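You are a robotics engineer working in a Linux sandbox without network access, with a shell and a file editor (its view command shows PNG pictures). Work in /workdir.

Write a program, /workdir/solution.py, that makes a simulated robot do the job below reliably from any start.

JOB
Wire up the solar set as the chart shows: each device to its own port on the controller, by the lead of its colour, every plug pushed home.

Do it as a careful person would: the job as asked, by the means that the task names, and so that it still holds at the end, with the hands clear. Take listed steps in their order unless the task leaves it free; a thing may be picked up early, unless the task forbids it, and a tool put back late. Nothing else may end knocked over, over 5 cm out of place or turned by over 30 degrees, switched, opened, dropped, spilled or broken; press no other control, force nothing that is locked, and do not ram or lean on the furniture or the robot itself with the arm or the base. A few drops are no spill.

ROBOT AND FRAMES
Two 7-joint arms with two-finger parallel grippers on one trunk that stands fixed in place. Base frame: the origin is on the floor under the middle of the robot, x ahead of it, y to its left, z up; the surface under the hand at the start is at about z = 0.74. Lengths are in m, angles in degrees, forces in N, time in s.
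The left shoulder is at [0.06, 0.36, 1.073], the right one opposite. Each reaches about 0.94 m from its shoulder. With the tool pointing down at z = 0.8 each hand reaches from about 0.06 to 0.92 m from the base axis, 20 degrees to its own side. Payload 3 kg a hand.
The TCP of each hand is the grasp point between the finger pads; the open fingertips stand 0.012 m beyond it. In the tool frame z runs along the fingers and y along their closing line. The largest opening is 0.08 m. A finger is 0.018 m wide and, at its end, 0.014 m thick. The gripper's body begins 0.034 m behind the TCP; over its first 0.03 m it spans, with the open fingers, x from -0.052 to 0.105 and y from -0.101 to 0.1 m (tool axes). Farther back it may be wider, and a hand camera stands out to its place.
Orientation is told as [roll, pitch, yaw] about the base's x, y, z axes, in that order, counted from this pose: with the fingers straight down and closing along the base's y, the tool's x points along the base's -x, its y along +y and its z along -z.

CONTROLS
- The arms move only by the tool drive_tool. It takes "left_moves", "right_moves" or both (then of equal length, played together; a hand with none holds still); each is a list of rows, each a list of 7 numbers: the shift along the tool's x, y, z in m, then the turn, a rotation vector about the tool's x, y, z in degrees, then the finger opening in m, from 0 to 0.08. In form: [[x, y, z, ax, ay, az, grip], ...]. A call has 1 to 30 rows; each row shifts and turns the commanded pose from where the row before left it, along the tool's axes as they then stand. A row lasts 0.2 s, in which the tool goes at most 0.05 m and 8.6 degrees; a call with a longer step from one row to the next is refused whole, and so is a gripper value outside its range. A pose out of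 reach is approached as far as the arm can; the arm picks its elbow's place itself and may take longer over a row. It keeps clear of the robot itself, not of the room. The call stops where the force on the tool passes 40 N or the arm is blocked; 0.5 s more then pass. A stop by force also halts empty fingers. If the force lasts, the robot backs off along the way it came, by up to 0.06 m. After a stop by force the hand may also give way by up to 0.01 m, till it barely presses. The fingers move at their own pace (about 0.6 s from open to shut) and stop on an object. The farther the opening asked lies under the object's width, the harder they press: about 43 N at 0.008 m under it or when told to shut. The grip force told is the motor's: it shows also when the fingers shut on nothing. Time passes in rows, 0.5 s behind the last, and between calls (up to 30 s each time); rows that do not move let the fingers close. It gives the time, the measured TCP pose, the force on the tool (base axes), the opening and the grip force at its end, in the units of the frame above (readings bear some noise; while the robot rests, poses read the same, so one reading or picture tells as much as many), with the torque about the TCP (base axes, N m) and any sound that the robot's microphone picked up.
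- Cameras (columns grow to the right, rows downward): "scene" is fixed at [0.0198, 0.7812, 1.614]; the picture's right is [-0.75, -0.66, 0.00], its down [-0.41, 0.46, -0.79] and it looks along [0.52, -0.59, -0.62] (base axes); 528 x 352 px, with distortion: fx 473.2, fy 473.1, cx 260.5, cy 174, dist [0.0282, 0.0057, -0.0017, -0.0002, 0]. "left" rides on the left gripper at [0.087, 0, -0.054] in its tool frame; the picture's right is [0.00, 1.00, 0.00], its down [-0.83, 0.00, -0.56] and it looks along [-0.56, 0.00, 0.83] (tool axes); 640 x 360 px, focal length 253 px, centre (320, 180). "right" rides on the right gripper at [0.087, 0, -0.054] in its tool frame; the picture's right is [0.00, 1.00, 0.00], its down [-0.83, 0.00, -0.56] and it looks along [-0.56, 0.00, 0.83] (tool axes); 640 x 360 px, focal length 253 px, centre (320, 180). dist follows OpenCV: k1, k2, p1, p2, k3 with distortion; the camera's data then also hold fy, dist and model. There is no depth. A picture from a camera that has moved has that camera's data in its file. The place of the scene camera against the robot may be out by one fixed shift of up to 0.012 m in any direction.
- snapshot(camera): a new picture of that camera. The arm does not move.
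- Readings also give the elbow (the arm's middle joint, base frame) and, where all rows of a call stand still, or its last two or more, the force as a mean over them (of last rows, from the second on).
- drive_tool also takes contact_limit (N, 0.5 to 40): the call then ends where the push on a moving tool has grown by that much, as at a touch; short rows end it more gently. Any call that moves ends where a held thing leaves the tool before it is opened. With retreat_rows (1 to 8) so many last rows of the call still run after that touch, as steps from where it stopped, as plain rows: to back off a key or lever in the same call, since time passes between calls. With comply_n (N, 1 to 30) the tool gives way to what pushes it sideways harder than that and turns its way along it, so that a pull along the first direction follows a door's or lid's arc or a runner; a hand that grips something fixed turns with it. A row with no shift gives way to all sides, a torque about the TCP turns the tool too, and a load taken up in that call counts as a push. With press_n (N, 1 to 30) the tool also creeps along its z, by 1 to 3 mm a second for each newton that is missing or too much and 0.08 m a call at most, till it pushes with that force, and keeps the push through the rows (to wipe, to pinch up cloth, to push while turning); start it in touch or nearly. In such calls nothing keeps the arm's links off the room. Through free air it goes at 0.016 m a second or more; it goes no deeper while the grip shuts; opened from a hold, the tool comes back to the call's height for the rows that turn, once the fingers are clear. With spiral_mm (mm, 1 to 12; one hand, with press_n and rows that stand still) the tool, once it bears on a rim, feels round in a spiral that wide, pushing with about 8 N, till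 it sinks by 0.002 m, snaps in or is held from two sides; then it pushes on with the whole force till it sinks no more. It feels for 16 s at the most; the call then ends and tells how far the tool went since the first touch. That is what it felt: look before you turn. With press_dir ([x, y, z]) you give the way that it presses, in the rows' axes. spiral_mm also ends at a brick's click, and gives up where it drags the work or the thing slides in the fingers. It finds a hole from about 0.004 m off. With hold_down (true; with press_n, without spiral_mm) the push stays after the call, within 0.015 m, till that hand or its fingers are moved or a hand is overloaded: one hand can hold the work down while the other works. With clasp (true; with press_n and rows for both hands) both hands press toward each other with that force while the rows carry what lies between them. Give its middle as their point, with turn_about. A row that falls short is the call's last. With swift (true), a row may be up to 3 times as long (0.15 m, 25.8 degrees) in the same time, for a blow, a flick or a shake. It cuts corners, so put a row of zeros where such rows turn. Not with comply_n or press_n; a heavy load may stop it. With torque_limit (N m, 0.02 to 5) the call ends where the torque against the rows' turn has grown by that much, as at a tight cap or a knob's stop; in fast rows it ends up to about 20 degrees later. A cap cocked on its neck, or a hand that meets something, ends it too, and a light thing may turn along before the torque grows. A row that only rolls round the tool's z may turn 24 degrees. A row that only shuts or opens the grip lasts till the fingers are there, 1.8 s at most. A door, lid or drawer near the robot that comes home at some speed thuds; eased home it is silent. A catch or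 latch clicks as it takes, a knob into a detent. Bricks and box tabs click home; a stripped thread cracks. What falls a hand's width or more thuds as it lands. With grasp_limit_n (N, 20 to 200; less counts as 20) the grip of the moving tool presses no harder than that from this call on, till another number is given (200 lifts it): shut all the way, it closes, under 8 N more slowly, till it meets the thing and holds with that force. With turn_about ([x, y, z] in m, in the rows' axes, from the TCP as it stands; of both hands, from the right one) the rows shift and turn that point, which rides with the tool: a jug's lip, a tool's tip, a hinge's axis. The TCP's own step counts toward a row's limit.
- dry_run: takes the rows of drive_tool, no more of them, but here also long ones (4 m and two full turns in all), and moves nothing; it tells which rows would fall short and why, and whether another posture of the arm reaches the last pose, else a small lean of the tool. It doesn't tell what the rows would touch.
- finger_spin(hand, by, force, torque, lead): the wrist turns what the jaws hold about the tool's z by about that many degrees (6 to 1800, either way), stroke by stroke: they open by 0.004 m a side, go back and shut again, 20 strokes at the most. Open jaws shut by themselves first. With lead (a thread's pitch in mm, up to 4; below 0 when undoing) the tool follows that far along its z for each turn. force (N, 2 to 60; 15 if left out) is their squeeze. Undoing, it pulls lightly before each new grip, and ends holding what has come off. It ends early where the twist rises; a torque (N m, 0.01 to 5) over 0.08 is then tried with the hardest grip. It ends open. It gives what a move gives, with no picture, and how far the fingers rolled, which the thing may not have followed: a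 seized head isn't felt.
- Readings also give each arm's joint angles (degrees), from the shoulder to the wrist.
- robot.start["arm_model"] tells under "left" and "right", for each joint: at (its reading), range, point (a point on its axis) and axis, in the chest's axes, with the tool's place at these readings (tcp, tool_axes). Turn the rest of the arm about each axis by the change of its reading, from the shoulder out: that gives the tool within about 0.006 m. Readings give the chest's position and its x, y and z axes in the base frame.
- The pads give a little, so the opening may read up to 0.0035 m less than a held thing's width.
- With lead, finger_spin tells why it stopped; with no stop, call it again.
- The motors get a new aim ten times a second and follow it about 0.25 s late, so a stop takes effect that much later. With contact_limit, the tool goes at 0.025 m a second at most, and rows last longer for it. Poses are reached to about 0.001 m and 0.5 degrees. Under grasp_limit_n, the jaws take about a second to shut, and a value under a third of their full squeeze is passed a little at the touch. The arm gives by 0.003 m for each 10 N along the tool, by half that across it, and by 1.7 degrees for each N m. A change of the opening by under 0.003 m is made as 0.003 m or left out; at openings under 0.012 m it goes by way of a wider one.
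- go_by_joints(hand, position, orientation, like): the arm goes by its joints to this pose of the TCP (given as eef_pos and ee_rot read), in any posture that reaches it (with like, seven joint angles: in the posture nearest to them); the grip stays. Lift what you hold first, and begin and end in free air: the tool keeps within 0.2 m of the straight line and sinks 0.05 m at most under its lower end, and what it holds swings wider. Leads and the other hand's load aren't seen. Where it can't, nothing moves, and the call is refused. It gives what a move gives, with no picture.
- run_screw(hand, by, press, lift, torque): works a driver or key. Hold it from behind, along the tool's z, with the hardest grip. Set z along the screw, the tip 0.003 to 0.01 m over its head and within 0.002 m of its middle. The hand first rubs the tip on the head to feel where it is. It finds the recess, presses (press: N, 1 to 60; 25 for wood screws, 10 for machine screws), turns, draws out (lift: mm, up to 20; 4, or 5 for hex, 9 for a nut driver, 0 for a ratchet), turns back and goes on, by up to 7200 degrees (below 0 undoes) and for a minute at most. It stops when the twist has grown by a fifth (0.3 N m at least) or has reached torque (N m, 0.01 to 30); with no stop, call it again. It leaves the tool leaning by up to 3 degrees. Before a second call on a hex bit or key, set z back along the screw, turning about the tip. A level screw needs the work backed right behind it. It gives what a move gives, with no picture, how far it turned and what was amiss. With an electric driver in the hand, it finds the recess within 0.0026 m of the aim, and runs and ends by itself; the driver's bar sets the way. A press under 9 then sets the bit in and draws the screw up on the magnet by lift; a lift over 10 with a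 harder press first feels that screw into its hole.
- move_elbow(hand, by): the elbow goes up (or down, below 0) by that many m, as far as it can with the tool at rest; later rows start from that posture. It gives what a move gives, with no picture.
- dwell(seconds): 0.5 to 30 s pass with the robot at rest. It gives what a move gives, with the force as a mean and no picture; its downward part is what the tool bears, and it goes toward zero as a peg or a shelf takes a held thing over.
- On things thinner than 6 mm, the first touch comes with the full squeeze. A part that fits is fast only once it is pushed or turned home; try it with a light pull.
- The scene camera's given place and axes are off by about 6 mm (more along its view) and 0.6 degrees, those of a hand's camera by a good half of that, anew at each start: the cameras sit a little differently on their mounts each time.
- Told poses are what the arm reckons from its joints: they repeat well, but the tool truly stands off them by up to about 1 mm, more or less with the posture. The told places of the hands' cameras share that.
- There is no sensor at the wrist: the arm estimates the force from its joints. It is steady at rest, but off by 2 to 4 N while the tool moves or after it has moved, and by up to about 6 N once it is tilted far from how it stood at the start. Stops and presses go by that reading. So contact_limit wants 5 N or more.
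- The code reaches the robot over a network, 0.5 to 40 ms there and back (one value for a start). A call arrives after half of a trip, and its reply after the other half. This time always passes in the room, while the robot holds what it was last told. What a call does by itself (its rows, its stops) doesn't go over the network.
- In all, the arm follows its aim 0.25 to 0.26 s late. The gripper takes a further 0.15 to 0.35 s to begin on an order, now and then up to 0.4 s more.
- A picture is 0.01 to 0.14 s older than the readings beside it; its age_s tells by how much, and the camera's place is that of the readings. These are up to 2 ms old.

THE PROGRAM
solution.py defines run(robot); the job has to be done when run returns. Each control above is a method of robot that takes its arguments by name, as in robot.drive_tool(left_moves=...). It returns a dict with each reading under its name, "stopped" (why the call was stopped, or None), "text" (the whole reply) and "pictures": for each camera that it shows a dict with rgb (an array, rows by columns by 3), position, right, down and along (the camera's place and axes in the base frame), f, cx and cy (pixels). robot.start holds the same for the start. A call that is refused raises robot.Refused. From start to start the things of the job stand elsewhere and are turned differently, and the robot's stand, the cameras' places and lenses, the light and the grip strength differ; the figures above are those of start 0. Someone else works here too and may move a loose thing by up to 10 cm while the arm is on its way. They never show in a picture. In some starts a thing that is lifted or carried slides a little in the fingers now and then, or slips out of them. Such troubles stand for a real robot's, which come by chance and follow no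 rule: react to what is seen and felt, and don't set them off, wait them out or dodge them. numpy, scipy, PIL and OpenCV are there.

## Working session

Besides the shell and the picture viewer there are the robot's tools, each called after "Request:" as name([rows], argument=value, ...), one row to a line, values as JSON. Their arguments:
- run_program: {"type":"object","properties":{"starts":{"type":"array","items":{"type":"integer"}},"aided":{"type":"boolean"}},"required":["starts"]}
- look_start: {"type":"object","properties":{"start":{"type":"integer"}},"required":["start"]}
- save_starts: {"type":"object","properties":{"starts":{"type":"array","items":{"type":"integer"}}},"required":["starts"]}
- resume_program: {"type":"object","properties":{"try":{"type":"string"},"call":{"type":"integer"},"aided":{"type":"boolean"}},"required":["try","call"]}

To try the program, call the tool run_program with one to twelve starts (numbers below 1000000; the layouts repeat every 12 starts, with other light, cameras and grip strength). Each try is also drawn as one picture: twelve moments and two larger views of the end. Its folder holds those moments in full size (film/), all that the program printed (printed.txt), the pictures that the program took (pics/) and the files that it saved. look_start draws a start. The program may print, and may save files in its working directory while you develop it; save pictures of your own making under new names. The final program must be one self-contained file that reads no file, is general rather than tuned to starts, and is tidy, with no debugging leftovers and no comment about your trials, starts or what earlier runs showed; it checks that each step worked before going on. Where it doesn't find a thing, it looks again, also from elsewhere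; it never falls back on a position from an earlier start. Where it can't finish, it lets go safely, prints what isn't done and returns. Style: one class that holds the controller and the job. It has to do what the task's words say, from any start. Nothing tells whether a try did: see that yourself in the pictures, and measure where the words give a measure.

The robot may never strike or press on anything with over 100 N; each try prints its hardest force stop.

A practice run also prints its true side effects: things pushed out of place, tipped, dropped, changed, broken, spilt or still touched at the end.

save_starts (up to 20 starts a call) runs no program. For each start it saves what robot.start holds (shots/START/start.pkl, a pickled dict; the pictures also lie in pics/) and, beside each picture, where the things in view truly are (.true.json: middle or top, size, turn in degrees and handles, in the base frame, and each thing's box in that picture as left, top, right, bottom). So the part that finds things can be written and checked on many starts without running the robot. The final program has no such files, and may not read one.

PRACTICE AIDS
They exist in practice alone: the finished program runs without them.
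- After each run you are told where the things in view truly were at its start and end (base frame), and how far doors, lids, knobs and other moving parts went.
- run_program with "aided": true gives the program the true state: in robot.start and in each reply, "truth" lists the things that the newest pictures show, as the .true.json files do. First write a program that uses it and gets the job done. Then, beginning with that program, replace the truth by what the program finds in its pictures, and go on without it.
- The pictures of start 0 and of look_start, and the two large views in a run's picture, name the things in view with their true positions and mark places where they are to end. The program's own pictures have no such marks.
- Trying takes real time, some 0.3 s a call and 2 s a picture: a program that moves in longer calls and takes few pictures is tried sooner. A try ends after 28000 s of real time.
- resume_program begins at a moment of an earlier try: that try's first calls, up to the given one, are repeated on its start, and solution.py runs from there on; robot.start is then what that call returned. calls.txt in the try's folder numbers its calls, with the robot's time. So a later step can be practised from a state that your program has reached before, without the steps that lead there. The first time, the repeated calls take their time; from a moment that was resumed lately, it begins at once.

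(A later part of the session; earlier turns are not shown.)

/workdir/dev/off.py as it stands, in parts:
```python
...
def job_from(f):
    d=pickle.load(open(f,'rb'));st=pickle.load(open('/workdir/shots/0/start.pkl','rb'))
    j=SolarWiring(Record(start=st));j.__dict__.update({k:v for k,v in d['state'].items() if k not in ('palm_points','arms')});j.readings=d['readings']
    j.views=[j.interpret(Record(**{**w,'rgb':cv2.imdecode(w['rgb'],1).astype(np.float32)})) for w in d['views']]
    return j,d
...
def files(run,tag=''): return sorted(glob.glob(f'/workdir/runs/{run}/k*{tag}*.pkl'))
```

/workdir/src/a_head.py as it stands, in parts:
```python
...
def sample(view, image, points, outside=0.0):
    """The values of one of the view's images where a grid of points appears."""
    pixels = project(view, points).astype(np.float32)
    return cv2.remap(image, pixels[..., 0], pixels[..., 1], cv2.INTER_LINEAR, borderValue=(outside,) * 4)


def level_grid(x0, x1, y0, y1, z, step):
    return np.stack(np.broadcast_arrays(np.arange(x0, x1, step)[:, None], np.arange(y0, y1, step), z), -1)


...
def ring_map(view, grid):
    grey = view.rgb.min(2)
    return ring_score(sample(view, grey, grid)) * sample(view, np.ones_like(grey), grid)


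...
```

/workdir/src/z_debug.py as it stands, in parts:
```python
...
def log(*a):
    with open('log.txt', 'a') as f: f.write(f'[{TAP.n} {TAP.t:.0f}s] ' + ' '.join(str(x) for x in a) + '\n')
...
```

```bash
cd /workdir && cat > lg.sh <<'EOF'
#!/bin/bash
# usage: lg.sh run [from] [count] [width]
grep -v -E "shut 0.013|it sank and bears" /workdir/runs/$1/log.txt | sed -e 's/, /,/g; s/ missing \[\]//; s/ spill 0.0[0-9]//; s/ open 0.013[0-9]//; s/drive_tool //; s/    */ /; s/contact_limit/cl/' | cut -c1-${4:-190} | tail -n +${2:-1} | head -${3:-80}
EOF
./lg.sh 009_start0 1 130 200
```

```text
[54 70s] set True [ 0.6752 -0.0316  0.7759] {'red': [146,181,71],'yellow': [146,351,32],'blue': [145,-351,27],'white': [146,-1,28],'green': [144,-181,43]}
[64 83s] SURVEY r[-129,97,7]@-91 r[-84,96,7]@-90 y[-109,-141,7]@110 y[-68,-126,7]@109 b[74,140,7]@-116 b[35,161,7]@-116 w[-31,-229,7]@118 w[8,-208,7]@119 g[-122,166,7]@-87 g[-78,168,7]@-87
[64 83s] CONNECT ('white','port') right [-31,-229,7] style (-45,0,0.007,0.0055) 0.03 gcost 2.0 cost 3.8 yaw -62->-20
[77 111s] held True [7.2,0.0,13.4] true [8.3,0.2,12.7] fill 1.00
[85 140s] touches [3.3,3.6] 14s
[87 145s] insert True depth 10.3 off [-0.4,0.9,-7.0] 19s F [1.5,2.0,-0.9]
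[90 156s] => white True
[100 166s] SURVEY r[-128,97,7]@-90 r[-84,96,7]@-90 y[-109,-141,7]@109 y[-68,-126,7]@109 b[74,141,7]@-117 b[35,161,7]@-116 w[8,-193,7]@154 g[-122,166,7]@-87 g[-78,169,7]@-87
[100 166s] CONNECT ('white','device') right [8,-193,7] style (-40,0,0.007,0.0055) 0.03 gcost 3.4 cost 9.3 yaw -26->60
[113 194s] held True [7.0,0.0,13.8] true [6.6,0.5,15.4] fill 1.00
[121 226s] touches [1.7,1.6] 15s
[123 231s] insert True depth 9.9 off [-1.0,2.1,-8.3] 20s F [-0.1,0.6,3.9]
[126 242s] => white True
[136 254s] SURVEY r[-129,97,7]@-91 r[-84,96,7]@-90 y[-109,-141,7]@110 y[-68,-126,7]@109 b[74,141,7]@-117 b[35,161,7]@-116 g[-122,166,7]@-87 g[-78,169,7]@-86
[136 254s] TRANSFER blue left [35,161,7] style cable 0.136 to [45,245,7] @-91 gcost 5.0 cost 11.2
[144 278s] shut 0.0022 43.2
[150 306s] => blue True
[160 316s] SURVEY r[-129,97,7]@-91 r[-84,96,7]@-91 y[-109,-141,7]@110 y[-68,-126,7]@109 b[77,190,7]@-109 b[37,256,7]@-107 g[-78,168,7]@-87 g[-122,166,7]@-87
[160 316s] CONNECT ('blue','port') left [37,256,7] style (-45,0,0.007,0.003) 0.03 gcost 0.2 cost 3.4 yaw 73->-5
[173 342s] held True [6.7,0.0,9.9] true [5.6,-0.1,9.4] fill 1.00
[181 375s] touches [1.4,1.5] 15s
[183 382s] insert True depth 9.7 off [0.0,1.1,-8.3] 22s F [3.9,0.8,2.2]
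[186 393s] => blue True
[196 404s] SURVEY r[-128,98,7]@-91 r[-84,96,7]@-90 y[-68,-126,7]@109 y[-109,-141,7]@110 b[91,167,7]@1 g[-78,168,7]@-87 g[-122,166,7]@-87
[196 404s] TRANSFER blue left [91,167,7] style (-20,0,0.004,0.003) to [-130,-255,7] @-67 gcost 0.0 cost 12.5
[209 436s] held True [3.8,0.0,10.2] true [1.7,-0.6,10.4] fill 0.00 spill 1.00 open 0.0128
[215 479s] => blue True
[225 493s] SURVEY r[-127,96,7]@-89 r[-84,96,7]@-90 y[-68,-126,7]@109 y[-109,-141,7]@110 b[-142,-247,7]@-98 g[-122,166,7]@-87 g[-78,169,7]@-87
[225 493s] CONNECT ('blue','device') right [-142,-247,7] style (-45,0,0.007,0.003) 0.03 gcost 2.0 cost 4.0 yaw 82->20
[238 522s] held True [7.2,0.0,11.0] true [4.8,-0.8,10.4] fill 1.00
[246 557s] touches [-0.8,-0.8] 15s
[248 564s] insert True depth 9.5 off [1.8,2.2,-10.3] 22s F [0.2,1.3,3.6]
[251 575s] => blue True
[261 587s] SURVEY r[-84,96,7]@-90 r[-127,96,7]@-89 y[-109,-141,7]@109 y[-68,-126,7]@109 g[-122,166,7]@-87 g[-78,169,7]@-87
[261 587s] CONNECT ('red','port') right [-127,96,7] style (-40,0,0.007,0.003) 0.03 gcost 3.2 cost 6.0 yaw 91->-15
[274 616s] held True [7.0,0.0,11.0] true [5.4,-0.2,9.4] fill 1.00
[282 643s] touches [0.3,0.1] 15s
[284 650s] insert True depth 9.3 off [2.3,-0.0,-9.2] 22s F [1.3,2.4,1.3]
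[287 661s] => red True
[297 671s] SURVEY r[-90,99,7]@-141 y[-109,-141,7]@109 y[-68,-126,7]@109 g[-123,166,7]@-89 g[-78,168,7]@-87
[297 671s] TRANSFER red left [-90,99,7] style (15,-15,0.0,0.003) to [-5,345,7] @91 gcost 1.6 cost 6.3
[310 700s] held True [0.0,0.0,10.4] true [1.6,-0.1,9.4] fill 0.95
[316 734s] => red True
[326 746s] SURVEY r[-5,348,7]@101 y[-68,-126,7]@109 y[-109,-141,7]@109 g[-123,167,7]@-89 g[-78,168,7]@-87
[326 746s] CONNECT ('red','device') left [-5,348,7] style (-45,0,0.007,0.003) 0.03 gcost 0.2 cost 2.3 yaw -79->-40
[339 772s] held True [6.8,0.0,10.0] true [7.9,-0.2,9.8] fill 1.00
[347 801s] touches [1.9,2.2] 15s
[349 810s] insert True depth 9.6 off [-0.4,0.9,-7.7] 24s F [-2.2,1.4,4.1]
[352 820s] => red True
[362 831s] SURVEY y[-68,-126,7]@109 y[-109,-141,7]@109 g[-123,167,7]@-89 g[-78,168,7]@-87
[362 831s] CONNECT ('green','port') left [-123,167,7] style (-45,0,0.007,0.003) 0.023 gcost 1.4 cost 15.4 yaw 91->10
[375 864s] held True [7.6,0.0,11.1] true [6.3,0.4,10.7] fill 1.00
[383 899s] touches [0.2,0.5] 15s
[385 904s] insert True depth 9.2 off [0.6,1.5,-9.0] 20s F [4.2,0.9,2.0]
[388 914s] => green True
[398 925s] SURVEY y[-68,-126,7]@109 y[-110,-141,7]@109 g[-85,148,7]@165
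[398 925s] TRANSFER green left [-85,148,7] style (0,0,0.004,0.003) to [-80,245,7] @103 gcost 0.2 cost 5.1
[411 954s] held True [4.1,0.0,8.2] true [6.7,0.1,7.8] fill 0.96
[417 981s] => green True
[427 992s] UNSEATED {('green','port')}
[427 992s] SURVEY y[-109,-141,7]@110 y[-68,-126,7]@109 g[-79,247,7]@111 g[-1,-89,56]@58
[427 992s] TRANSFER green right [-1,-89,56] style (15,15,0.004,0.003) to [-5,-255,7] @83 gcost 5.2 cost 18.0
[437 1023s] shut 0.0182 43.0
[437 1023s] take failed fill 0.81 [0.6,-0.5,0.0]
[440 1033s] => green False
[450 1044s] SURVEY y[-68,-126,7]@109 y[-109,-141,7]@109 g[-79,247,7]@111 g[0,-89,56]@88
[450 1044s] => green None
[458 1063s] SURVEY y[-68,-126,7]@109 y[-110,-141,7]@109 g[-79,247,7]@111 g[0,-89,56]@74
[458 1063s] TRANSFER green left [-79,247,7] style (-20,0,0.004,0.003) to [-30,270,7] @111 gcost 0.0 cost 11.0
[471 1098s] held True [4.7,0.0,10.9] true [6.7,0.2,10.1] fill 0.99
[477 1123s] => green True
[487 1134s] SURVEY y[-68,-126,7]@109 y[-110,-141,7]@109 g[-30,271,7]@109 g[0,-89,56]@60
[487 1134s] TRANSFER green right [0,-89,56] style cable 0.128 to [-105,45,7] @35 gcost 6.0 cost 19.2
[495 1161s] shut 0.0019 43.3
[496 1163s] {'cl': 14} STOP stopped in row 2 (right hand): the force on the tool changed by as much as was asked; the commanded pose now l []
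[496 1163s] move failed right off [164.8,-86.2,-45.9] -161 0 goal [-146,16,158] 215 F [-1.5,0.1,-8.2] q [-5,56,42,78,-42,76,-10]
[497 1164s] {'cl': 14} STOP stopped in row 2 (right hand): the force on the tool changed by as much as was asked; the commanded pose now l []
[497 1164s] move failed right off [-3.3,-2.9,-45.8] 0 0 goal [20,-69,160] 54 F [-1.3,0.8,-11.2] q [-5,55,42,78,-41,76,-10]
[498 1165s] {'cl': 14} STOP stopped in row 2 (right hand): the force on the tool changed by as much as was asked; the commanded pose now l []
[498 1165s] move failed right off [-2.8,-2.4,-11.0] 0 0 goal [20,-69,125] 54 F [-2.0,1.3,-12.5] q [-5,55,41,78,-41,76,-10]
[501 1174s] => green False
[511 1185s] SURVEY y[-109,-141,7]@109 y[-68,-126,7]@109 g[-30,271,7]@109 g[1,-88,57]@37
[511 1185s] TRANSFER green right [1,-88,57] style cable 0.115 to [-105,45,7] @12 gcost 6.2 cost 19.4
[519 1209s] shut 0.0026 42.9
[520 1210s] {'cl': 14} STOP stopped in row 2 (right hand): the force on the tool changed by as much as was asked; the commanded pose now l []
[520 1210s] move failed right off [168.5,-111.9,-36.6] -135 0 goal [-154,34,145] 192 F [-0.8,1.2,-5.2] q [9,40,14,96,-12,46,-28]
[521 1213s] {'cl': 14} STOP None ['heard: pop']
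[526 1225s] => green False
[536 1236s] SURVEY y[-68,-126,7]@109 y[-109,-141,7]@109 g[3,-98,52]@-165 g[-30,271,7]@109
[536 1236s] CONNECT ('yellow','port') right [-109,-141,7] style (-45,0,0.01,0.003) 0.03 gcost 1.7 cost 9.0 yaw -71->0
[549 1261s] held True [10.0,0.0,10.9] true [11.7,0.0,10.0] fill 1.00
[557 1292s] touches [3.4,3.1] 15s
[567 1329s] touches [2.8,3.0] 17s
[569 1336s] insert True depth 9.6 off [-2.0,1.3,-6.8] 58s F [2.5,0.8,-0.9]
[572 1346s] => yellow True
[582 1357s] UNSEATED {('yellow','port')}
[582 1357s] SURVEY y[-67,-109,7]@141 y[-1,44,54]@84 g[-30,271,7]@108 g[3,-98,52]@-162
[582 1357s] CONNECT ('yellow','port') right [-1,44,54] style (-40,-15,0.007,0.0055) 0.036 gcost 13.8 cost 23.7 yaw -111->0
[591 1386s] {'cl': 8} STOP stopped in row 6 (right hand): the force on the tool changed by as much as was asked; the commanded pose now l []
[591 1386s] move failed right off [-0.1,0.6,19.1] 0 1 goal [-1,28,66] -95 F [0.0,0.6,3.0] q [62,55,-46,97,100,63,60]
[591 1386s] take failed fill 0.81 [-1.0,-9.1,-0.6]
[594 1395s] => yellow False
[604 1406s] SURVEY y[-66,-109,7]@142 g[6,-104,47]@-168 g[-30,271,7]@107 missing ['yellow']
[604 1406s] TRANSFER yellow right [-66,-109,7] style cable 0.084 to [-80,-205,7] @117 gcost 11.3 cost 21.7
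[612 1431s] shut 0.0 31.3
[615 1444s] => yellow False
[625 1454s] SURVEY y[-69,-128,7]@-165 y[-2,43,55]@86 g[-1,-99,47]@-172 g[-30,271,7]@107
[625 1454s] CONNECT ('yellow','port') right [-2,43,55] style (-40,0,0.01,0.003) 0.03 gcost 14.9 cost 23.8 yaw -94->0
[634 1490s] {'cl': 8} STOP stopped in row 9 (right hand): the force on the tool changed by as much as was asked; the commanded pose now l []
[634 1490s] move failed right off [0.8,0.9,6.0] 0 1 goal [1,26,67] -83 F [-0.1,0.6,2.4] q [58,58,-45,90,86,66,59]
[634 1490s] take failed fill 0.83 [1.6,-7.3,0.5]
[637 1500s] => yellow False
[647 1511s] SURVEY y[-69,-128,7]@-166 g[-1,-99,47]@-171 g[-30,271,7]@106 missing ['yellow']
[647 1511s] TRANSFER yellow right [-69,-128,7] style (15,15,0.004,0.003) to [-80,-255,7] @-166 gcost 1.4 cost 12.5
[660 1538s] held True [4.1,0.0,10.7] true [6.4,0.4,10.2] fill 0.96
[666 1567s] => yellow True
[676 1579s] SURVEY y[-76,-253,7]@-117 g[0,-99,47]@-172 g[-30,271,7]@106 missing ['yellow']
[676 1579s] CONNECT ('yellow','port') right [-76,-253,7] style (-40,0,0.007,0.003) 0.03 gcost 0.5 cost 10.0 yaw 63->-10
[689 1606s] held True [7.8,0.0,10.6] true [6.0,-0.3,9.4] fill 1.00
[690 1625s] {'cl': 14} STOP stopped in row 24 (right hand): the force on the tool changed by as much as was asked; the commanded pose now  []
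[690 1625s] move failed right off [-2.3,2.2,18.6] 0 0 goal [-10,46,83] -10 F [-0.9,2.4,0.1] q [87,65,-55,110,14,1,59]
[696 1659s] => yellow False
[706 1670s] SURVEY y[-77,-242,7]@-81 g[-2,-97,49]@-172 g[-30,271,7]@106 missing ['yellow']
[706 1670s] CONNECT ('green','port') right [-2,-97,49] style (-45,-15,0.007,0.0055) 0.036 gcost 17.1 cost 24.4 yaw -7->20
[716 1706s] shut 0.0125 42.6
[719 1710s] held True [11.2,0.0,13.1] true [13.9,-0.5,17.3] fill 1.00 open 0.0125
[727 1731s] touches [3.8,3.6] 14s
[737 1755s] touches [3.0,3.1] 17s
[739 1765s] insert True depth 13.2 off [-5.5,1.7,-10.2] 48s F [2.7,1.3,0.3]
[742 1776s] => green True
```

View /workdir/runs/009_start0/film.png

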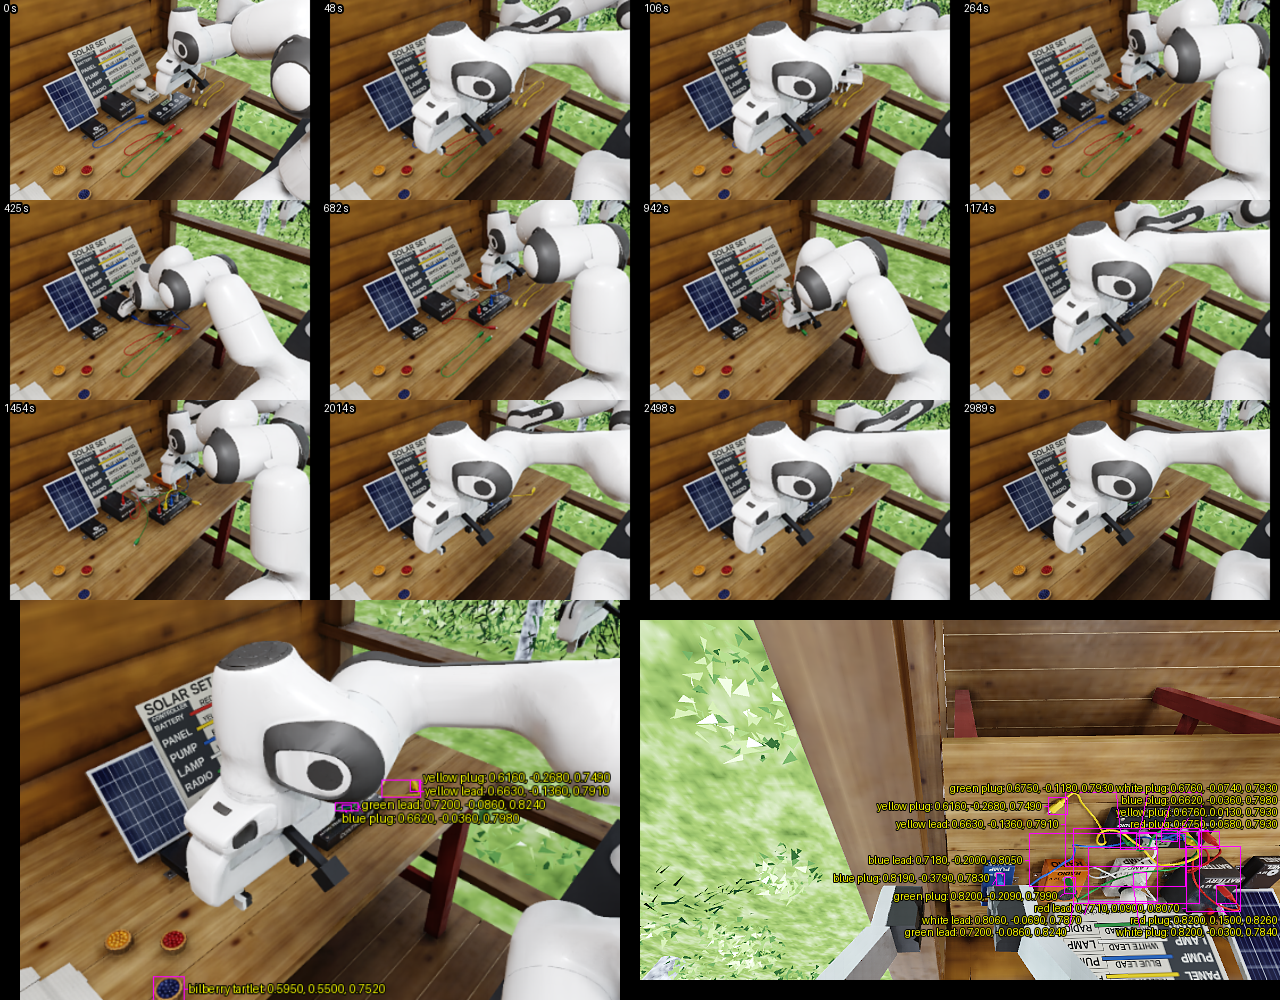

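```bash
cd /workdir && for s in 3 5 6; do echo "== $s"; grep -n UNSEATED runs/009_start$s/log.txt | cut -c1-90; done; echo; ./lg.sh 009_start3 1 400 170 | grep -v -E "SURVEY|touches|=> .* True" | head -75
```

```text
== 3
32:[211 473s] UNSEATED {('green', 'port')}
59:[323 744s] UNSEATED {('green', 'port')}
112:[516 1205s] UNSEATED {('red', 'port')}
153:[635 1463s] UNSEATED {('red', 'port')}
177:[721 1636s] UNSEATED {('red', 'port')}
326:[1272 3071s] UNSEATED {('yellow', 'port')}
== 5
26:[172 339s] UNSEATED {('green', 'port')}
109:[511 1173s] UNSEATED {('blue', 'port')}
188:[856 2132s] UNSEATED {('yellow', 'port')}
212:[933 2291s] UNSEATED {('yellow', 'port')}
226:[1006 2451s] UNSEATED {('blue', 'port'), ('red', 'port')}
== 6
97:[497 1180s] UNSEATED {('yellow', 'port')}
123:[593 1461s] UNSEATED {('blue', 'port')}
174:[825 2082s] UNSEATED {('blue', 'device')}
180:[856 2132s] UNSEATED {('blue', 'port')}
214:[970 2432s] UNSEATED {('yellow', 'port')}

[54 73s] set True [ 0.6768 -0.0304  0.776 ] {'red': [144,180,71],'yellow': [144,350,33],'blue': [147,-350,27],'white': [145,0,29],'green': [146,-180,43]}
[64 87s] CONNECT ('white','port') right [21,-177,7] style (-45,0,0.01,0.003) 0.03 gcost 0.8 cost 2.5 yaw -106->-20
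[77 115s] held True [9.5,0.0,11.1] true [6.8,-0.2,10.8] fill 1.00
[97 187s] insert True depth 9.7 off [-3.1,0.2,-10.4] 58s F [4.4,-1.8,2.7]
[110 208s] TRANSFER white right [-53,-148,7] style (0,28,0.0,0.003) to [45,-355,7] @-82 gcost 5.0 cost 10.3
[123 239s] held True [-0.0,0.0,8.0] true [4.6,-0.2,7.1] fill 0.99
[139 284s] CONNECT ('white','device') right [50,-363,7] style (-40,0,0.01,0.003) 0.03 gcost 6.3 cost 8.8 yaw 93->60
[152 312s] held True [10.7,0.0,10.4] true [8.7,0.0,9.9] fill 1.00
[162 354s] insert True depth 9.6 off [-0.5,1.5,-10.4] 20s F [2.3,1.5,3.8]
[175 377s] CONNECT ('green','port') left [-147,147,7] style (-45,0,0.01,0.003) 0.03 gcost 2.4 cost 4.6 yaw 95->0
[188 406s] held True [8.9,0.0,10.4] true [9.1,-0.0,10.1] fill 1.00
[198 452s] insert True depth 10.0 off [-1.6,-0.6,-8.2] 28s F [-2.0,-2.5,1.6]
[211 473s] UNSEATED {('green','port')}
[211 473s] TRANSFER green right [1,-88,55] style cable 0.105 to [-55,-205,7] @164 gcost 3.0 cost 10.4
[219 501s] shut 0.003 33.1
[220 502s] {'cl': 14} STOP stopped in row 2 (right hand): the force on the tool changed by as much as was asked; the commanded pose now l []
[220 502s] move failed right off [23.1,136.8,-28.9] -305 0 goal [-7,-219,135] 344 F [0.9,1.0,-5.6] q [-2,43,27,96,-25,48,-3]
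[221 506s] {'cl': 14} STOP None ['heard: pop']
[226 518s] => green False
[236 528s] CONNECT ('green','port') right [-2,-78,55] style (-45,-15,0.007,0.003) 0.036 gcost 3.8 cost 7.0 yaw -45->70
[246 551s] shut 0.0 25.7
[246 551s] take failed fill 1.00 [0.2,0.2,0.1]
[249 561s] => green False
[259 572s] CONNECT ('green','port') left [-123,196,7] style (-40,0,0.007,0.0055) 0.03 gcost 3.3 cost 7.8 yaw -7->5
[272 601s] held True [7.0,0.0,12.8] true [8.3,0.5,12.2] fill 1.00
[274 622s] {'cl': 8} STOP stopped in row 2 (left hand): the force on the tool changed by as much as was asked; the commanded pose now li []
[274 622s] move failed left off [1.4,-6.9,7.1] 0 0 goal [-13,-81,76] 5 F [1.8,-2.5,-0.9] q [77,64,-46,92,-26,10,91]
[286 654s] insert True depth 10.4 off [-1.7,0.5,-7.5] 34s F [0.9,-1.1,-0.3]
[299 676s] TRANSFER green right [29,-80,44] style cable 0.086 to [45,-355,7] @-81 gcost 6.7 cost 10.9
[307 703s] shut 0.0028 32.8
[323 744s] UNSEATED {('green','port')}
[323 744s] CONNECT ('green','port') right [1,-88,54] style (-40,0,0.007,0.003) 0.03 gcost 11.2 cost 14.2 yaw 9->65
[334 772s] {'cl': 14} STOP stopped in row 1 (right hand): the force on the tool changed by as much as was asked; the commanded pose now l []
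[334 772s] move failed right off [-1.0,-0.1,-48.3] 0 0 goal [11,-85,119] 10 F [-5.4,-1.0,-0.7] q [52,65,-49,72,46,82,-10]
[336 773s] held True [11.1,0.0,10.0] true [18.5,0.2,11.5] fill 0.89
[337 774s] {'cl': 14} STOP stopped in row 1 (right hand): the force on the tool changed by as much as was asked; the commanded pose now l []
[337 774s] move failed right off [14.5,11.7,-12.4] -55 -69 goal [-4,-97,86] 65 F [-4.1,-1.9,2.7] q [52,65,-49,72,45,82,-10]
[338 779s] {'cl': 14} STOP None ['heard: pop']
[340 784s] {'cl': 8} STOP stopped in row 5 (right hand): the force on the tool changed by as much as was asked; the commanded pose now l []
[340 784s] move failed right off [-0.1,0.8,10.8] 0 0 goal [8,-87,68] 9 F [-1.1,1.5,1.4] q [52,64,-49,74,46,83,-9]
[343 793s] => green False
[353 804s] TRANSFER green right [19,-326,7] style (0,0,0.009,0.003) to [-5,-380,7] @-130 gcost 0.5 cost 9.9
[362 829s] {'cl': 8} STOP stopped in row 7 (right hand): the force on the tool changed by as much as was asked; the commanded pose now l []
[362 829s] move failed right off [0.7,0.1,11.5] 0 0 goal [21,-327,15] 20 F [1.5,1.2,1.9] q [42,57,-46,101,55,48,-51]
[362 829s] take failed fill 0.64 spill 0.15 [-6.2,-4.7,-0.0]
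[365 840s] => green False
[366 842s] go_by_joints {'hand': 'right'} STOP None ['heard: thud']
[375 850s] CONNECT ('blue','port') left [35,193,7] style (-45,28,0.007,0.003) 0.034 gcost 4.6 cost 8.5 yaw 113->-5
[388 878s] held True [6.2,0.0,11.7] true [11.4,-0.5,11.0] fill 1.00
[398 912s] insert True depth 9.4 off [0.1,-0.0,-2.6] 19s F [1.5,-2.0,-1.1]
[411 934s] TRANSFER blue left [92,175,7] style (-20,15,0.009,0.003) to [-105,270,7] @86 gcost 1.0 cost 9.1
[424 967s] held True [9.0,0.0,10.1] true [4.5,-0.6,7.5] fill 0.00 spill 1.00
[440 1010s] CONNECT ('blue','device') right [-104,267,7] style (-45,0,0.01,0.003) 0.03 gcost 1.3 cost 3.9 yaw -95->25
[453 1039s] held True [10.0,0.0,10.7] true [9.0,0.7,9.9] fill 1.00
[464 1094s] insert True depth 9.8 off [-2.5,2.1,-8.4] 20s F [-2.9,2.2,7.7]
[467 1102s] {'cl': 14} STOP stopped in row 5 (right hand): the force on the tool changed by as much as was asked; the commanded pose now l []
[467 1102s] move failed right off [0.2,0.2,-72.5] -1 0 goal [109,-366,235] 25 F [2.5,2.8,1.7] q [24,39,-32,103,102,32,-107]
[468 1103s] {'cl': 14} STOP stopped in row 1 (right hand): the force on the tool changed by as much as was asked; the commanded pose now l []
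[468 1103s] move failed right off [39.7,21.4,13.2] 1 -1 goal [64,-387,148] 25 F [3.4,-0.7,1.9] q [25,38,-32,104,101,32,-108]
[479 1119s] CONNECT ('red','port') left [-10,163,7] style (-45,0,0.01,0.003) 0.03 gcost 1.2 cost 4.6 yaw 80->-80
[492 1146s] held True [10.0,0.0,11.3] true [10.2,-0.2,10.1] fill 1.00
[503 1182s] insert True depth 9.3 off [-0.6,-1.8,-7.5] 23s F [-1.2,-1.5,-0.8]
[516 1205s] UNSEATED {('red','port')}
[516 1205s] CONNECT ('red','port') left [0,89,53] style (-50,-15,0.01,0.003) 0.036 gcost 4.0 cost 5.2 yaw -96->-40
[526 1232s] shut 0.014 32.7
[527 1233s] {'cl': 14} STOP stopped in row 1 (left hand): the force on the tool changed by as much as was asked; the commanded pose now li []
[527 1233s] move failed left off [-1.1,0.8,-49.2] 0 0 goal [-5,76,121] -113 F [-0.5,-1.2,-1.0] q [-10,63,55,86,-70,72,-48]
[529 1234s] held True [17.4,0.0,7.3] true [21.1,0.1,7.1] fill 0.77
[530 1235s] {'cl': 14} STOP stopped in row 1 (left hand): the force on the tool changed by as much as was asked; the commanded pose now li []
[530 1235s] move failed left off [-0.3,-15.8,-21.0] -73 -55 goal [-6,93,93] -40 F [-2.1,-2.6,-1.2] q [-10,63,55,87,-70,71,-48]
[531 1236s] {'cl': 14} STOP stopped in row 1 (left hand): the force on the tool changed by as much as was asked; the commanded pose now li []
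[531 1236s] move failed left off [-7.3,-3.9,-87.9] -17 -4 goal [1,81,160] -96 F [-1.0,-2.8,-2.3] q [-10,63,54,87,-69,71,-48]
[532 1238s] {'cl': 14} STOP stopped in row 3 (left hand): the force on the tool changed by as much as was asked; the commanded pose now li []
[532 1238s] move failed left off [-5.6,-4.1,-15.9] -10 -2 goal [1,81,89] -96 F [-1.5,-3.8,-0.9] q [-9,63,54,85,-66,71,-43]
[535 1247s] => red False
```

```bash
cd /workdir && for s in 5 6; do echo "== $s"; ./lg.sh 009_start$s 1 400 170 | awk '/UNSEATED/{n++} n<(s==5?3:1){print}' s=$s | grep -v -E "SURVEY|touches|=> .* True|STOP stopped" | head -90; done
```

```text
== 5
[54 71s] set True [ 0.6749 -0.1315  0.7758] {'red': [146,181,71],'yellow': [146,351,32],'blue': [145,-351,27],'white': [146,0,28],'green': [145,-181,43]}
[64 84s] CONNECT ('white','port') right [31,-167,7] style (-45,-15,0.01,0.003) 0.029 gcost 2.7 cost 4.7 yaw -116->-40
[77 112s] held True [9.2,0.0,10.9] true [12.2,0.2,9.3] fill 1.00
[87 144s] insert True depth 9.6 off [-0.4,1.1,-3.8] 19s F [0.4,0.2,0.1]
[100 165s] CONNECT ('white','device') right [92,-170,7] style (-45,15,0.01,0.003) 0.029 gcost 3.2 cost 9.4 yaw -144->-60
[113 193s] held True [9.7,0.0,10.5] true [12.4,-0.4,9.5] fill 0.99
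[123 227s] insert True depth 9.7 off [-1.2,-0.1,-4.6] 19s F [0.2,-0.8,1.7]
[136 249s] CONNECT ('green','port') left [-148,234,7] style (-45,0,0.01,0.003) 0.03 gcost 2.5 cost 6.2 yaw 77->-5
[149 277s] held True [10.4,0.0,11.3] true [10.2,-0.5,10.2] fill 1.00
[159 319s] insert True depth 9.4 off [0.2,2.1,-8.4] 20s F [2.4,4.7,-0.1]
[172 339s] UNSEATED {('green','port')}
[172 339s] TRANSFER green right [0,-89,55] style (0,0,0.0,0.003) to [45,-230,7] @59 gcost 4.5 cost 12.1
[183 370s] {'cl': 14} STOP None ['heard: pop']
[185 371s] held True [-8.4,0.0,2.7] true [-12.2,0.1,5.9] fill 0.75
[186 373s] move failed right off [-46.3,143.7,-12.9] 3 -74 goal [45,-230,160] -121 F [0.6,0.2,-1.2] q [15,30,-16,121,111,68,32]
[189 380s] move failed right off [-0.5,-0.4,7.8] 0 0 goal [0,-89,64] -121 F [-3.0,-0.6,-0.6] q [13,40,-13,117,118,69,25]
[192 389s] move failed right off [-0.1,4.1,-44.6] 0 1 goal [-19,-122,235] -121 F [2.1,1.5,-2.6] q [12,21,-15,127,108,66,34]
[194 394s] move failed right off [-0.1,0.9,-21.4] 0 0 goal [6,-76,235] -121 F [0.2,-0.8,-5.5] q [14,21,-12,123,110,61,38]
[196 399s] move failed right off [-3.9,0.9,-28.8] 0 0 goal [65,-53,235] -121 F [-2.6,-1.7,-7.7] q [14,30,-10,110,110,58,42]
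[198 406s] move failed right off [-1.0,-4.7,-26.0] 0 0 goal [19,31,235] -121 F [0.2,-3.4,-4.7] q [19,25,-5,116,118,51,37]
[199 408s] => green False
[210 422s] TRANSFER green right [-2,-90,59] style (15,0,0.009,0.003) to [-30,-255,7] @-64 gcost 7.4 cost 12.8
[223 457s] held True [3.4,0.0,10.3] true [6.6,-0.7,11.2] fill 0.94
[226 473s] move failed right off [-0.1,-0.2,15.8] -360 0 goal [-34,-247,19] 116 F [1.3,-1.5,0.5] q [-23,38,18,113,2,39,-125]
[236 495s] {} STOP None ['heard: thud']
[249 508s] CONNECT ('green','port') right [3,-427,7] style (-40,15,0.01,0.003) 0.036 gcost 5.6 cost 10.4 yaw 24->60
[252 526s] move failed right off [-0.9,1.4,63.6] -1 2 goal [-6,-422,160] 24 F [2.3,-0.9,0.5] q [0,42,-14,74,-16,94,-31]
[252 526s] => green False
[262 536s] TRANSFER green right [3,-427,7] style cable 0.100 to [-80,-380,7] @-170 gcost 4.2 cost 9.4
[270 568s] shut 0.0026 32.8
[286 604s] => green None
[294 615s] => green None
[302 624s] CONNECT ('red','port') left [-107,83,7] style (-45,0,0.007,0.003) 0.03 gcost 4.4 cost 7.6 yaw 87->25
[303 635s] go_by_joints {'hand': 'right'} STOP None ['heard: thud,thud,thud,thud']
[315 655s] held True [7.1,0.0,10.5] true [6.9,-0.3,10.0] fill 1.00
[325 686s] insert True depth 9.6 off [-0.4,0.5,-8.1] 20s F [3.2,3.3,-2.1]
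[338 706s] TRANSFER red left [-143,76,7] style (-20,0,0.0,0.003) to [-80,345,7] @107 gcost 0.3 cost 4.8
[351 738s] held True [0.6,0.0,11.2] true [1.2,-0.1,10.0] fill 0.98
[367 783s] CONNECT ('red','device') left [-80,347,7] style (-45,0,0.007,0.003) 0.03 gcost 1.0 cost 2.7 yaw -57->-20
[380 809s] held True [6.8,0.0,11.0] true [7.4,-0.4,9.7] fill 0.99
[421 963s] insert False depth -5.6 off [-3.6,-4.6,6.0] 138s F [3.8,2.8,-1.3]
[429 997s] => red False
[439 1008s] CONNECT ('red','device') left [-84,344,14] style (-45,0,0.007,0.003) 0.03 gcost 0.5 cost 2.5 yaw -45->15
[452 1032s] held True [11.7,0.0,8.5] true [11.5,-0.2,7.9] fill 0.89
[462 1068s] insert True depth 9.4 off [-0.8,0.5,-8.1] 20s F [-0.7,5.6,2.4]
[475 1088s] CONNECT ('blue','port') left [-31,226,7] style (-45,0,0.007,0.003) 0.023 gcost 1.5 cost 5.0 yaw 78->-15
[488 1115s] held True [7.6,0.0,11.4] true [6.7,0.2,11.1] fill 1.00
[498 1152s] insert True depth 9.6 off [-0.2,1.4,-8.7] 20s F [3.3,4.4,-0.4]
[511 1173s] UNSEATED {('blue','port')}
[511 1173s] CONNECT ('blue','port') left [-1,0,53] style (-40,0,0.007,0.003) 0.03 gcost 5.4 cost 9.1 yaw 89->5
[522 1200s] {'cl': 14} STOP None ['heard: pop']
[524 1201s] held True [8.8,0.0,10.6] true [12.9,-0.4,11.4] fill 0.85
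[549 1298s] move failed left off [23.1,15.6,0.5] 0 0 goal [-18,-26,62] 5 F [2.4,6.2,-2.2] q [71,67,-41,81,-31,15,94]
[559 1334s] move failed left off [32.8,29.5,0.5] 0 0 goal [-13,-34,62] 5 F [1.5,5.7,-0.7] q [69,68,-41,79,-29,15,92]
[560 1337s] move failed left off [5.7,3.6,-1.4] 0 0 goal [-15,-17,69] 5 F [4.3,3.2,-3.3] q [74,66,-42,84,-29,16,94]
[565 1360s] insert False depth -8.6 off [-2.0,-12.9,0.7] 150s F [1.6,3.9,-3.0]
[570 1375s] move failed left off [0.8,-0.9,6.1] 0 0 goal [-1,7,66] 89 F [0.5,-1.0,1.5] q [38,56,-3,76,46,38,92]
[573 1384s] => blue False
[575 1389s] go_by_joints {'hand': 'right'} STOP None ['heard: thud']
[583 1395s] CONNECT ('blue','port') left [-126,71,12] style (-45,-15,0.01,0.003) 0.036 gcost 3.1 cost 8.3 yaw -123->-15
[593 1418s] shut 0.0183 33.4
[593 1418s] take failed fill 1.00 [1.0,0.7,0.0]
[596 1430s] => blue False
[606 1441s] TRANSFER blue left [4,202,7] style (0,-15,0.0,0.003) to [-55,270,7] @71 gcost 2.7 cost 9.4
[616 1472s] shut 0.014 33.6
[619 1476s] held True [-0.0,0.0,8.8] true [8.6,0.1,3.8] fill 0.99 open 0.014
[635 1515s] CONNECT ('blue','port') left [-52,276,7] style (-45,0,0.007,0.003) 0.03 gcost 1.9 cost 7.9 yaw -95->-15
[648 1542s] held True [7.3,0.0,11.4] true [7.0,-0.3,11.2] fill 1.00
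[683 1677s] move failed left off [21.7,1.8,0.2] 0 0 goal [-23,-17,69] -15 F [4.8,1.5,-0.6] q [70,65,-35,88,16,-2,32]
[689 1702s] insert False depth -6.3 off [-10.1,0.9,6.8] 142s F [2.7,2.4,-1.7]
[694 1725s] move failed left off [0.4,0.9,4.8] 0 0 goal [-53,269,19] -95 F [-0.4,2.4,0.3] q [38,50,-7,94,-38,66,-38]
[697 1737s] => blue False
[707 1748s] CONNECT ('blue','port') left [-55,270,7] style (-45,0,0.007,0.003) 0.03 gcost 0.7 cost 10.5 yaw -129->15
[720 1779s] held True [7.4,0.0,11.4] true [7.6,0.2,10.2] fill 1.00
[731 1817s] insert True depth 9.8 off [-0.2,0.9,-8.0] 19s F [2.1,3.4,-0.1]
[744 1838s] TRANSFER blue left [-122,67,7] style (15,0,0.0,0.003) to [-80,270,7] @106 gcost 1.9 cost 5.5
[757 1868s] held True [-0.2,0.0,10.3] true [6.5,-0.4,9.4] fill 0.92
[773 1912s] CONNECT ('blue','device') right [-74,264,7] style (-50,0,0.01,0.003) 0.03 gcost 7.0 cost 8.7 yaw -105->-40
[786 1940s] held True [9.7,0.0,10.6] true [12.3,-0.2,10.1] fill 1.00
[797 1993s] insert True depth 9.5 off [-1.3,1.8,-6.1] 19s F [-1.7,-1.1,2.3]
[810 2015s] CONNECT ('yellow','port') right [-143,-101,7] style (-45,0,0.01,0.003) 0.03 gcost 1.7 cost 8.7 yaw -99->-5
[823 2040s] held True [10.0,0.0,11.3] true [10.1,-0.4,10.0] fill 1.00
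[838 2102s] move failed right off [1.3,30.8,0.3] 0 0 goal [-15,31,74] -5 F [-1.1,-1.9,2.2] q [74,56,-50,119,-13,-14,70]
[843 2111s] insert True depth 9.4 off [-2.0,1.3,-7.1] 55s F [-0.7,-1.5,2.5]
== 6
[54 70s] set True [ 0.6241 -0.1315  0.7757] {'red': [146,180,70],'yellow': [146,350,32],'blue': [145,-350,27],'white': [145,0,29],'green': [145,-180,43]}
[64 84s] CONNECT ('white','port') right [25,-221,7] style (-45,0,0.01,0.003) 0.03 gcost 2.1 cost 3.6 yaw -88->-40
[77 113s] held True [10.6,0.0,10.2] true [11.0,0.0,9.2] fill 1.00
[87 148s] insert True depth 9.4 off [0.6,1.7,-7.3] 20s F [0.5,-2.0,1.8]
[100 170s] CONNECT ('white','device') right [-39,-212,7] style (-45,0,0.01,0.0055) 0.03 gcost 2.1 cost 4.4 yaw -26->60
[113 197s] held True [10.0,0.0,13.2] true [14.5,-0.1,11.7] fill 1.00 open 0.013
[133 271s] insert True depth 9.9 off [3.7,-0.2,-3.3] 56s F [-3.2,-0.4,4.6]
[146 293s] CONNECT ('green','port') right [-119,170,7] style (-40,0,0.01,0.003) 0.03 gcost 1.6 cost 4.0 yaw 120->50
[159 320s] held True [10.4,0.0,11.5] true [9.2,-0.5,10.4] fill 1.00 open 0.013
[169 360s] insert True depth 9.5 off [1.7,-0.1,-8.6] 20s F [1.8,-0.9,1.3]
[182 382s] TRANSFER green left [-22,219,7] style (0,0,0.0,0.003) to [-80,270,7] @103 gcost 3.8 cost 9.2
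[195 418s] held True [-0.4,0.0,7.4] true [5.0,0.3,6.1] fill 0.94
[211 456s] CONNECT ('green','device') right [-81,281,7] style (-45,0,0.007,0.003) 0.03 gcost 1.2 cost 3.2 yaw -56->-20
[224 484s] held True [6.5,0.0,10.7] true [5.4,0.1,10.3] fill 1.00
[235 532s] insert True depth 9.6 off [0.6,2.1,-8.8] 20s F [-0.9,-0.5,4.4]
[248 554s] CONNECT ('blue','port') left [61,215,7] style (-45,15,0.007,0.003) 0.036 gcost 1.9 cost 4.9 yaw 99->5
[261 583s] held True [6.4,0.0,10.3] true [6.9,-1.0,8.9] fill 1.00
[271 619s] insert True depth 9.6 off [0.4,1.2,-7.2] 19s F [0.7,2.5,2.4]
[284 640s] TRANSFER blue left [-16,221,12] style (-20,0,0.004,0.003) to [-80,270,7] @106 gcost 0.0 cost 3.5
[297 669s] held True [5.7,0.0,8.9] true [4.7,-0.1,9.7] fill 0.99 open 0.013
[304 698s] REFUSED go_by_joints {'hand': 'right','position': [0.642,-0.421,0.981],'orientation': [0.0,24.0,0.0],'like': [49.189,62.227,-81.456,89.65,47.607,101.934,-37.07
[304 698s] swing failed right [ 0.6416 -0.4215  0.9809] 0 -24
[304 698s] REFUSED go_by_joints {'hand': 'right','position': [0.642,-0.421,0.981],'orientation': [0.0,24.0,0.0],'like': [49.189,62.227,-81.456,89.65,47.607,101.934,-37.07
[304 698s] swing failed right [ 0.6416 -0.4215  0.9809] 0 -24
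[312 704s] CONNECT ('blue','device') right [-81,271,7] style (-45,0,0.007,0.003) 0.03 gcost 0.2 cost 2.3 yaw -74->-20
[325 732s] held True [7.1,0.0,10.5] true [6.8,0.1,9.3] fill 1.00
[336 786s] insert True depth 9.6 off [0.7,1.8,-9.0] 20s F [0.6,-3.3,6.0]
[349 808s] CONNECT ('red','port') right [-129,52,7] style (-45,0,0.01,0.003) 0.03 gcost 2.4 cost 4.7 yaw 125->-20
[362 837s] held True [10.7,0.0,10.7] true [9.2,0.1,9.7] fill 1.00
[383 908s] insert True depth 9.4 off [-0.6,1.8,-8.9] 58s F [-0.1,-3.8,2.9]
[396 930s] TRANSFER red left [-100,69,7] style (15,0,0.004,0.003) to [-80,345,7] @107 gcost 1.2 cost 5.8
[409 960s] held True [4.5,0.0,9.4] true [4.7,0.2,8.8] fill 0.93
[425 1005s] CONNECT ('red','device') left [-81,343,7] style (-45,0,0.007,0.003) 0.03 gcost 0.2 cost 2.1 yaw -62->-20
[438 1032s] held True [7.0,0.0,10.5] true [6.6,0.1,10.3] fill 1.00
[448 1069s] insert True depth 9.6 off [-0.9,1.2,-8.4] 20s F [-1.1,1.9,4.8]
[461 1090s] CONNECT ('yellow','port') right [-153,-110,7] style (-45,-15,0.007,0.003) 0.029 gcost 3.8 cost 13.0 yaw -68->-5
[470 1118s] move failed right off [0.6,-0.0,2.7] 0 0 goal [-151,-114,18] -68 F [2.7,0.9,-1.7] q [36,35,-33,132,71,68,14]
[474 1123s] held True [7.1,0.0,13.5] true [9.2,0.5,12.5] fill 1.00 open 0.013
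[484 1159s] insert True depth 9.7 off [-0.3,1.4,-5.7] 19s F [0.8,-2.6,2.7]
```

```bash
cd /workdir/dev && cat > seat.py <<'EOF'
from off import *
rows=[]
for run in ['009_start0','009_start3','009_start5','009_start6']:
    for f in files(run,'survey')[::2]:
        j,d=job_from(f)
        for key,s in j.sockets.items():
            T=[np.array(t['centre']) for t in d['truth'] if t['name']==key[0]+' plug']
            seated=any(np.linalg.norm((t-s)[:2])<0.004 and abs(t[2]-s[2]-0.016)<0.004 for t in T)
            if not seated and len(T)<2: continue
            x,y,z=s
            ring=[ring_map(v, level_grid(x - 0.02, x + 0.02, y - 0.02, y + 0.02, z, 0.001))[17:24,17:24].max() for v in j.views]
            ringall=max(ring_map(v, level_grid(x - 0.02, x + 0.02, y - 0.02, y + 0.02, z, 0.001)).max() for v in j.views)
            pts=s+np.array([[a,b,h] for a in(-0.003,0,0.003) for b in(-0.003,0,0.003) for h in (0.008,0.015,0.022)])[None]
            sh=[sample(v,v.shares[key[0]],pts,np.nan).mean() for v in j.views]
            rows.append((run,f[-16:-11],key,seated,ringall,max(ring),np.array(sh)))
pickle.dump(rows,open('seat.pkl','wb'))
for seated in (True,False):
    R=[r for r in rows if r[3]==seated]
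    print(seated,len(R),'ringall',np.percentile([r[4] for r in R],[0,1,10,50,90,99,100]),'ring',np.percentile([r[5] for r in R],[0,1,10,50,90,99,100]))
    second=[np.sort(np.nan_to_num(r[6]))[-2] for r in R];print('  second best share',np.percentile(second,[0,1,5,10,50,90,95,99,100]))
    for k in np.argsort(second)[:6] if seated else np.argsort(second)[::-1][:6]: print('    ',R[k])
EOF
timeout 550 python3 seat.py
```

```text
True 517 ringall [0.3157 0.3543 0.4279 0.5915 0.7245 0.8055 0.8649] ring [0.     0.1309 0.2851 0.5906 0.7245 0.8055 0.8649]
  second best share [0.     0.1777 0.4691 0.6969 1.     1.     1.     1.     1.    ]
     ('009_start5', 'k1306', ('red', 'device'), True, np.float32(0.5675449), np.float32(0.5675449), array([ 0., nan,  1.,  0.], dtype=float32))
     ('009_start5', 'k1211', ('red', 'device'), True, np.float32(0.57237464), np.float32(0.57237464), array([ 0., nan,  1.,  0.], dtype=float32))
     ('009_start0', 'k0898', ('red', 'device'), True, np.float32(0.58485734), np.float32(0.58485734), array([ 0., nan,  1.,  0.], dtype=float32))
     ('009_start5', 'k1006', ('red', 'device'), True, np.float32(0.53723216), np.float32(0.53723216), array([ 0., nan,  1.,  0.], dtype=float32))
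     ('009_start0', 'k0604', ('red', 'device'), True, np.float32(0.61313903), np.float32(0.61313903), array([0.1371, 0.    , 1.    ,    nan], dtype=float32))
     ('009_start0', 'k1003', ('red', 'device'), True, np.float32(0.61127865), np.float32(0.61127865), array([0.1769, 0.    , 1.    ,    nan], dtype=float32))
False 393 ringall [0.3615 0.4161 0.8698 0.985  0.992  0.994  0.9957] ring [0.3065 0.3655 0.8698 0.985  0.992  0.994  0.9957]
  second best share [0.     0.     0.     0.     0.     0.4387 1.     1.     1.    ]
     ('009_start5', 'k0064', ('white', 'device'), False, np.float32(0.9451903), np.float32(0.9451903), array([0.9965, 1.    , 1.    , 1.    ], dtype=float32))
     ('009_start5', 'k0886', ('white', 'port'), False, np.float32(0.36151212), np.float32(0.3064527), array([0.9665, 1.    , 0.9512, 1.    ], dtype=float32))
     ('009_start5', 'k0933', ('white', 'port'), False, np.float32(0.37992853), np.float32(0.36583653), array([0.2122, 1.    , 0.9037, 1.    ], dtype=float32))
     ('009_start5', 'k0975', ('white', 'port'), False, np.float32(0.4179246), np.float32(0.4179246), array([0.8814, 1.    , 0.1547, 1.    ], dtype=float32))
     ('009_start0', 'k0064', ('white', 'device'), False, np.float32(0.9588545), np.float32(0.9588545), array([0.9985, 1.    , 1.    , 1.    ], dtype=float32))
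     ('009_start5', 'k1006', ('white', 'port'), False, np.float32(0.4436562), np.float32(0.4436562), array([1.  , 1.  , 0.19, 1.  ], dtype=float32))
```

```bash
cd /workdir && grep -h -E "press_n" runs/009_start*/log.txt | sed -e 's/^\[[0-9 s]*\] *//' | cut -c1-230 | sed -e 's/[0-9.]\+ m/X m/g' | sort | uniq -c | sort -rn | head; echo; sed -n '/^\[152 /,/^\[1[0-9][0-9] .*=> /p;' runs/009_start3/log.txt | head -3; echo; grep -n -E "^\[(7[7-9]|8[0-9]|9[0-7]) " runs/009_start3/log.txt | cut -c1-260; grep -n -E "^\[(38[0-9]|39[0-9]|4[0-2][0-9]) " runs/009_start5/log.txt | cut -c1-260;  grep -h REFUSED runs/009_start*/log.txt | cut -c150-500 | head -3
```

```text
      1 drive_tool {'press_n': 28} STOP stopped in row 8 (right hand): it sank and bears again, or is held from two sides; the commanded pose is now t ['the right tool went since the first touch: [0.0021, -0.0009, -0.0095]', 'heard: snap'
      1 drive_tool {'press_n': 28} STOP stopped in row 8 (right hand): it sank and bears again, or is held from two sides; the commanded pose is now t ['the right tool went since the first touch: [0.0015, 0.0002, -0.0091]', 'heard: snap']
      1 drive_tool {'press_n': 28} STOP stopped in row 8 (right hand): it sank and bears again, or is held from two sides; the commanded pose is now t ['the right tool went since the first touch: [0.0013, 0.0025, -0.0096]', 'heard: snap']
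      1 drive_tool {'press_n': 28} STOP stopped in row 8 (right hand): it sank and bears again, or is held from two sides; the commanded pose is now t ['the right tool went since the first touch: [0.0012, 0.0019, -0.0093]', 'heard: snap']
      1 drive_tool {'press_n': 28} STOP stopped in row 8 (right hand): it sank and bears again, or is held from two sides; the commanded pose is now t ['the right tool went since the first touch: [0.0006, 0.0005, -0.0069]', 'heard: snap']
      1 drive_tool {'press_n': 28} STOP stopped in row 8 (right hand): it sank and bears again, or is held from two sides; the commanded pose is now t ['the right tool went since the first touch: [0.0002, 0.001, -0.0102]', 'heard: snap']
      1 drive_tool {'press_n': 28} STOP stopped in row 8 (right hand): it sank and bears again, or is held from two sides; the commanded pose is now t ['the right tool went since the first touch: [0.0001, 0.0005, -0.0062]', 'heard: snap']
      1 drive_tool {'press_n': 28} STOP stopped in row 8 (right hand): it sank and bears again, or is held from two sides; the commanded pose is now t ['the right tool went since the first touch: [0.0, -0.0005, -0.0059]', 'heard: snap']
      1 drive_tool {'press_n': 28} STOP stopped in row 8 (right hand): it sank and bears again, or is held from two sides; the commanded pose is now t ['the right tool went since the first touch: [-0.0041, -0.0048, -0.0237]']
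      1 drive_tool {'press_n': 28} STOP stopped in row 8 (right hand): it sank and bears again, or is held from two sides; the commanded pose is now t ['the right tool went since the first touch: [-0.0032, -0.0001, -0.0132]', 'heard: snap

[152 312s]    held True [10.7, 0.0, 10.4] true [8.7, 0.0, 9.9] fill 1.00 spill 0.05 open 0.0133
[160 350s]    touches [-0.8, -0.8] 16s
[162 354s]     drive_tool {'press_n': 28} STOP stopped in row 8 (right hand): it sank and bears again, or is held from two sides; the commanded pose is now t ['the right tool went since the first touch: [-0.0006, -0.0007, -0.007]', 'heard: snap']

5:[77 115s]    held True [9.5, 0.0, 11.1] true [6.8, -0.2, 10.8] fill 1.00 spill 0.03 open 0.0133
6:[85 144s]    touches [-0.3, -0.2] 16s
7:[95 182s]    touches [-0.7, -0.5] 17s
8:[97 187s]     drive_tool {'press_n': 28} STOP stopped in row 8 (right hand): it sank and bears again, or is held from two sides; the commanded pose is now t ['the right tool went since the first touch: [-0.0008, -0.0001, -0.0068]', 'heard: snap']
9:[97 187s]    insert True depth 9.7 off [-3.1, 0.2, -10.4] 58s F [4.4, -1.8, 2.7]
84:[380 809s]    held True [6.8, 0.0, 11.0] true [7.4, -0.4, 9.7] fill 0.99 spill 0.00 open 0.0133
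85:[388 841s]    touches [1.9, 1.9] 15s
86:[390 851s]     drive_tool {'press_n': 28} STOP stopped in row 8 (left hand): it sank and bears again, or is held from two sides; the commanded pose is now th ['the left tool went since the first touch: [-0.002, -0.0009, -0.0031]']
87:[398 871s]    touches [1.7, 1.5] 17s
88:[408 911s]    touches [1.0, 1.1] 20s
89:[410 919s]     drive_tool {'press_n': 28} STOP stopped in row 8 (left hand): it sank and bears again, or is held from two sides; the commanded pose is now th ['the left tool went since the first touch: [-0.0026, 0.0004, -0.0019]']
90:[418 943s]    touches [0.4, 0.5] 22s
91:[421 963s]    insert False depth -5.6 off [-3.6, -4.6, 6.0] 138s F [3.8, 2.8, -1.3]
92:[429 997s] => red False
81.456, 89.65, 47.607, 101.934, -37.077]} it found no way there; nothing moved
81.456, 89.65, 47.607, 101.934, -37.077]} it found no way there; nothing moved
-81.456, 89.65, 47.607, 101.934, -37.077]} it found no way there; nothing moved
```

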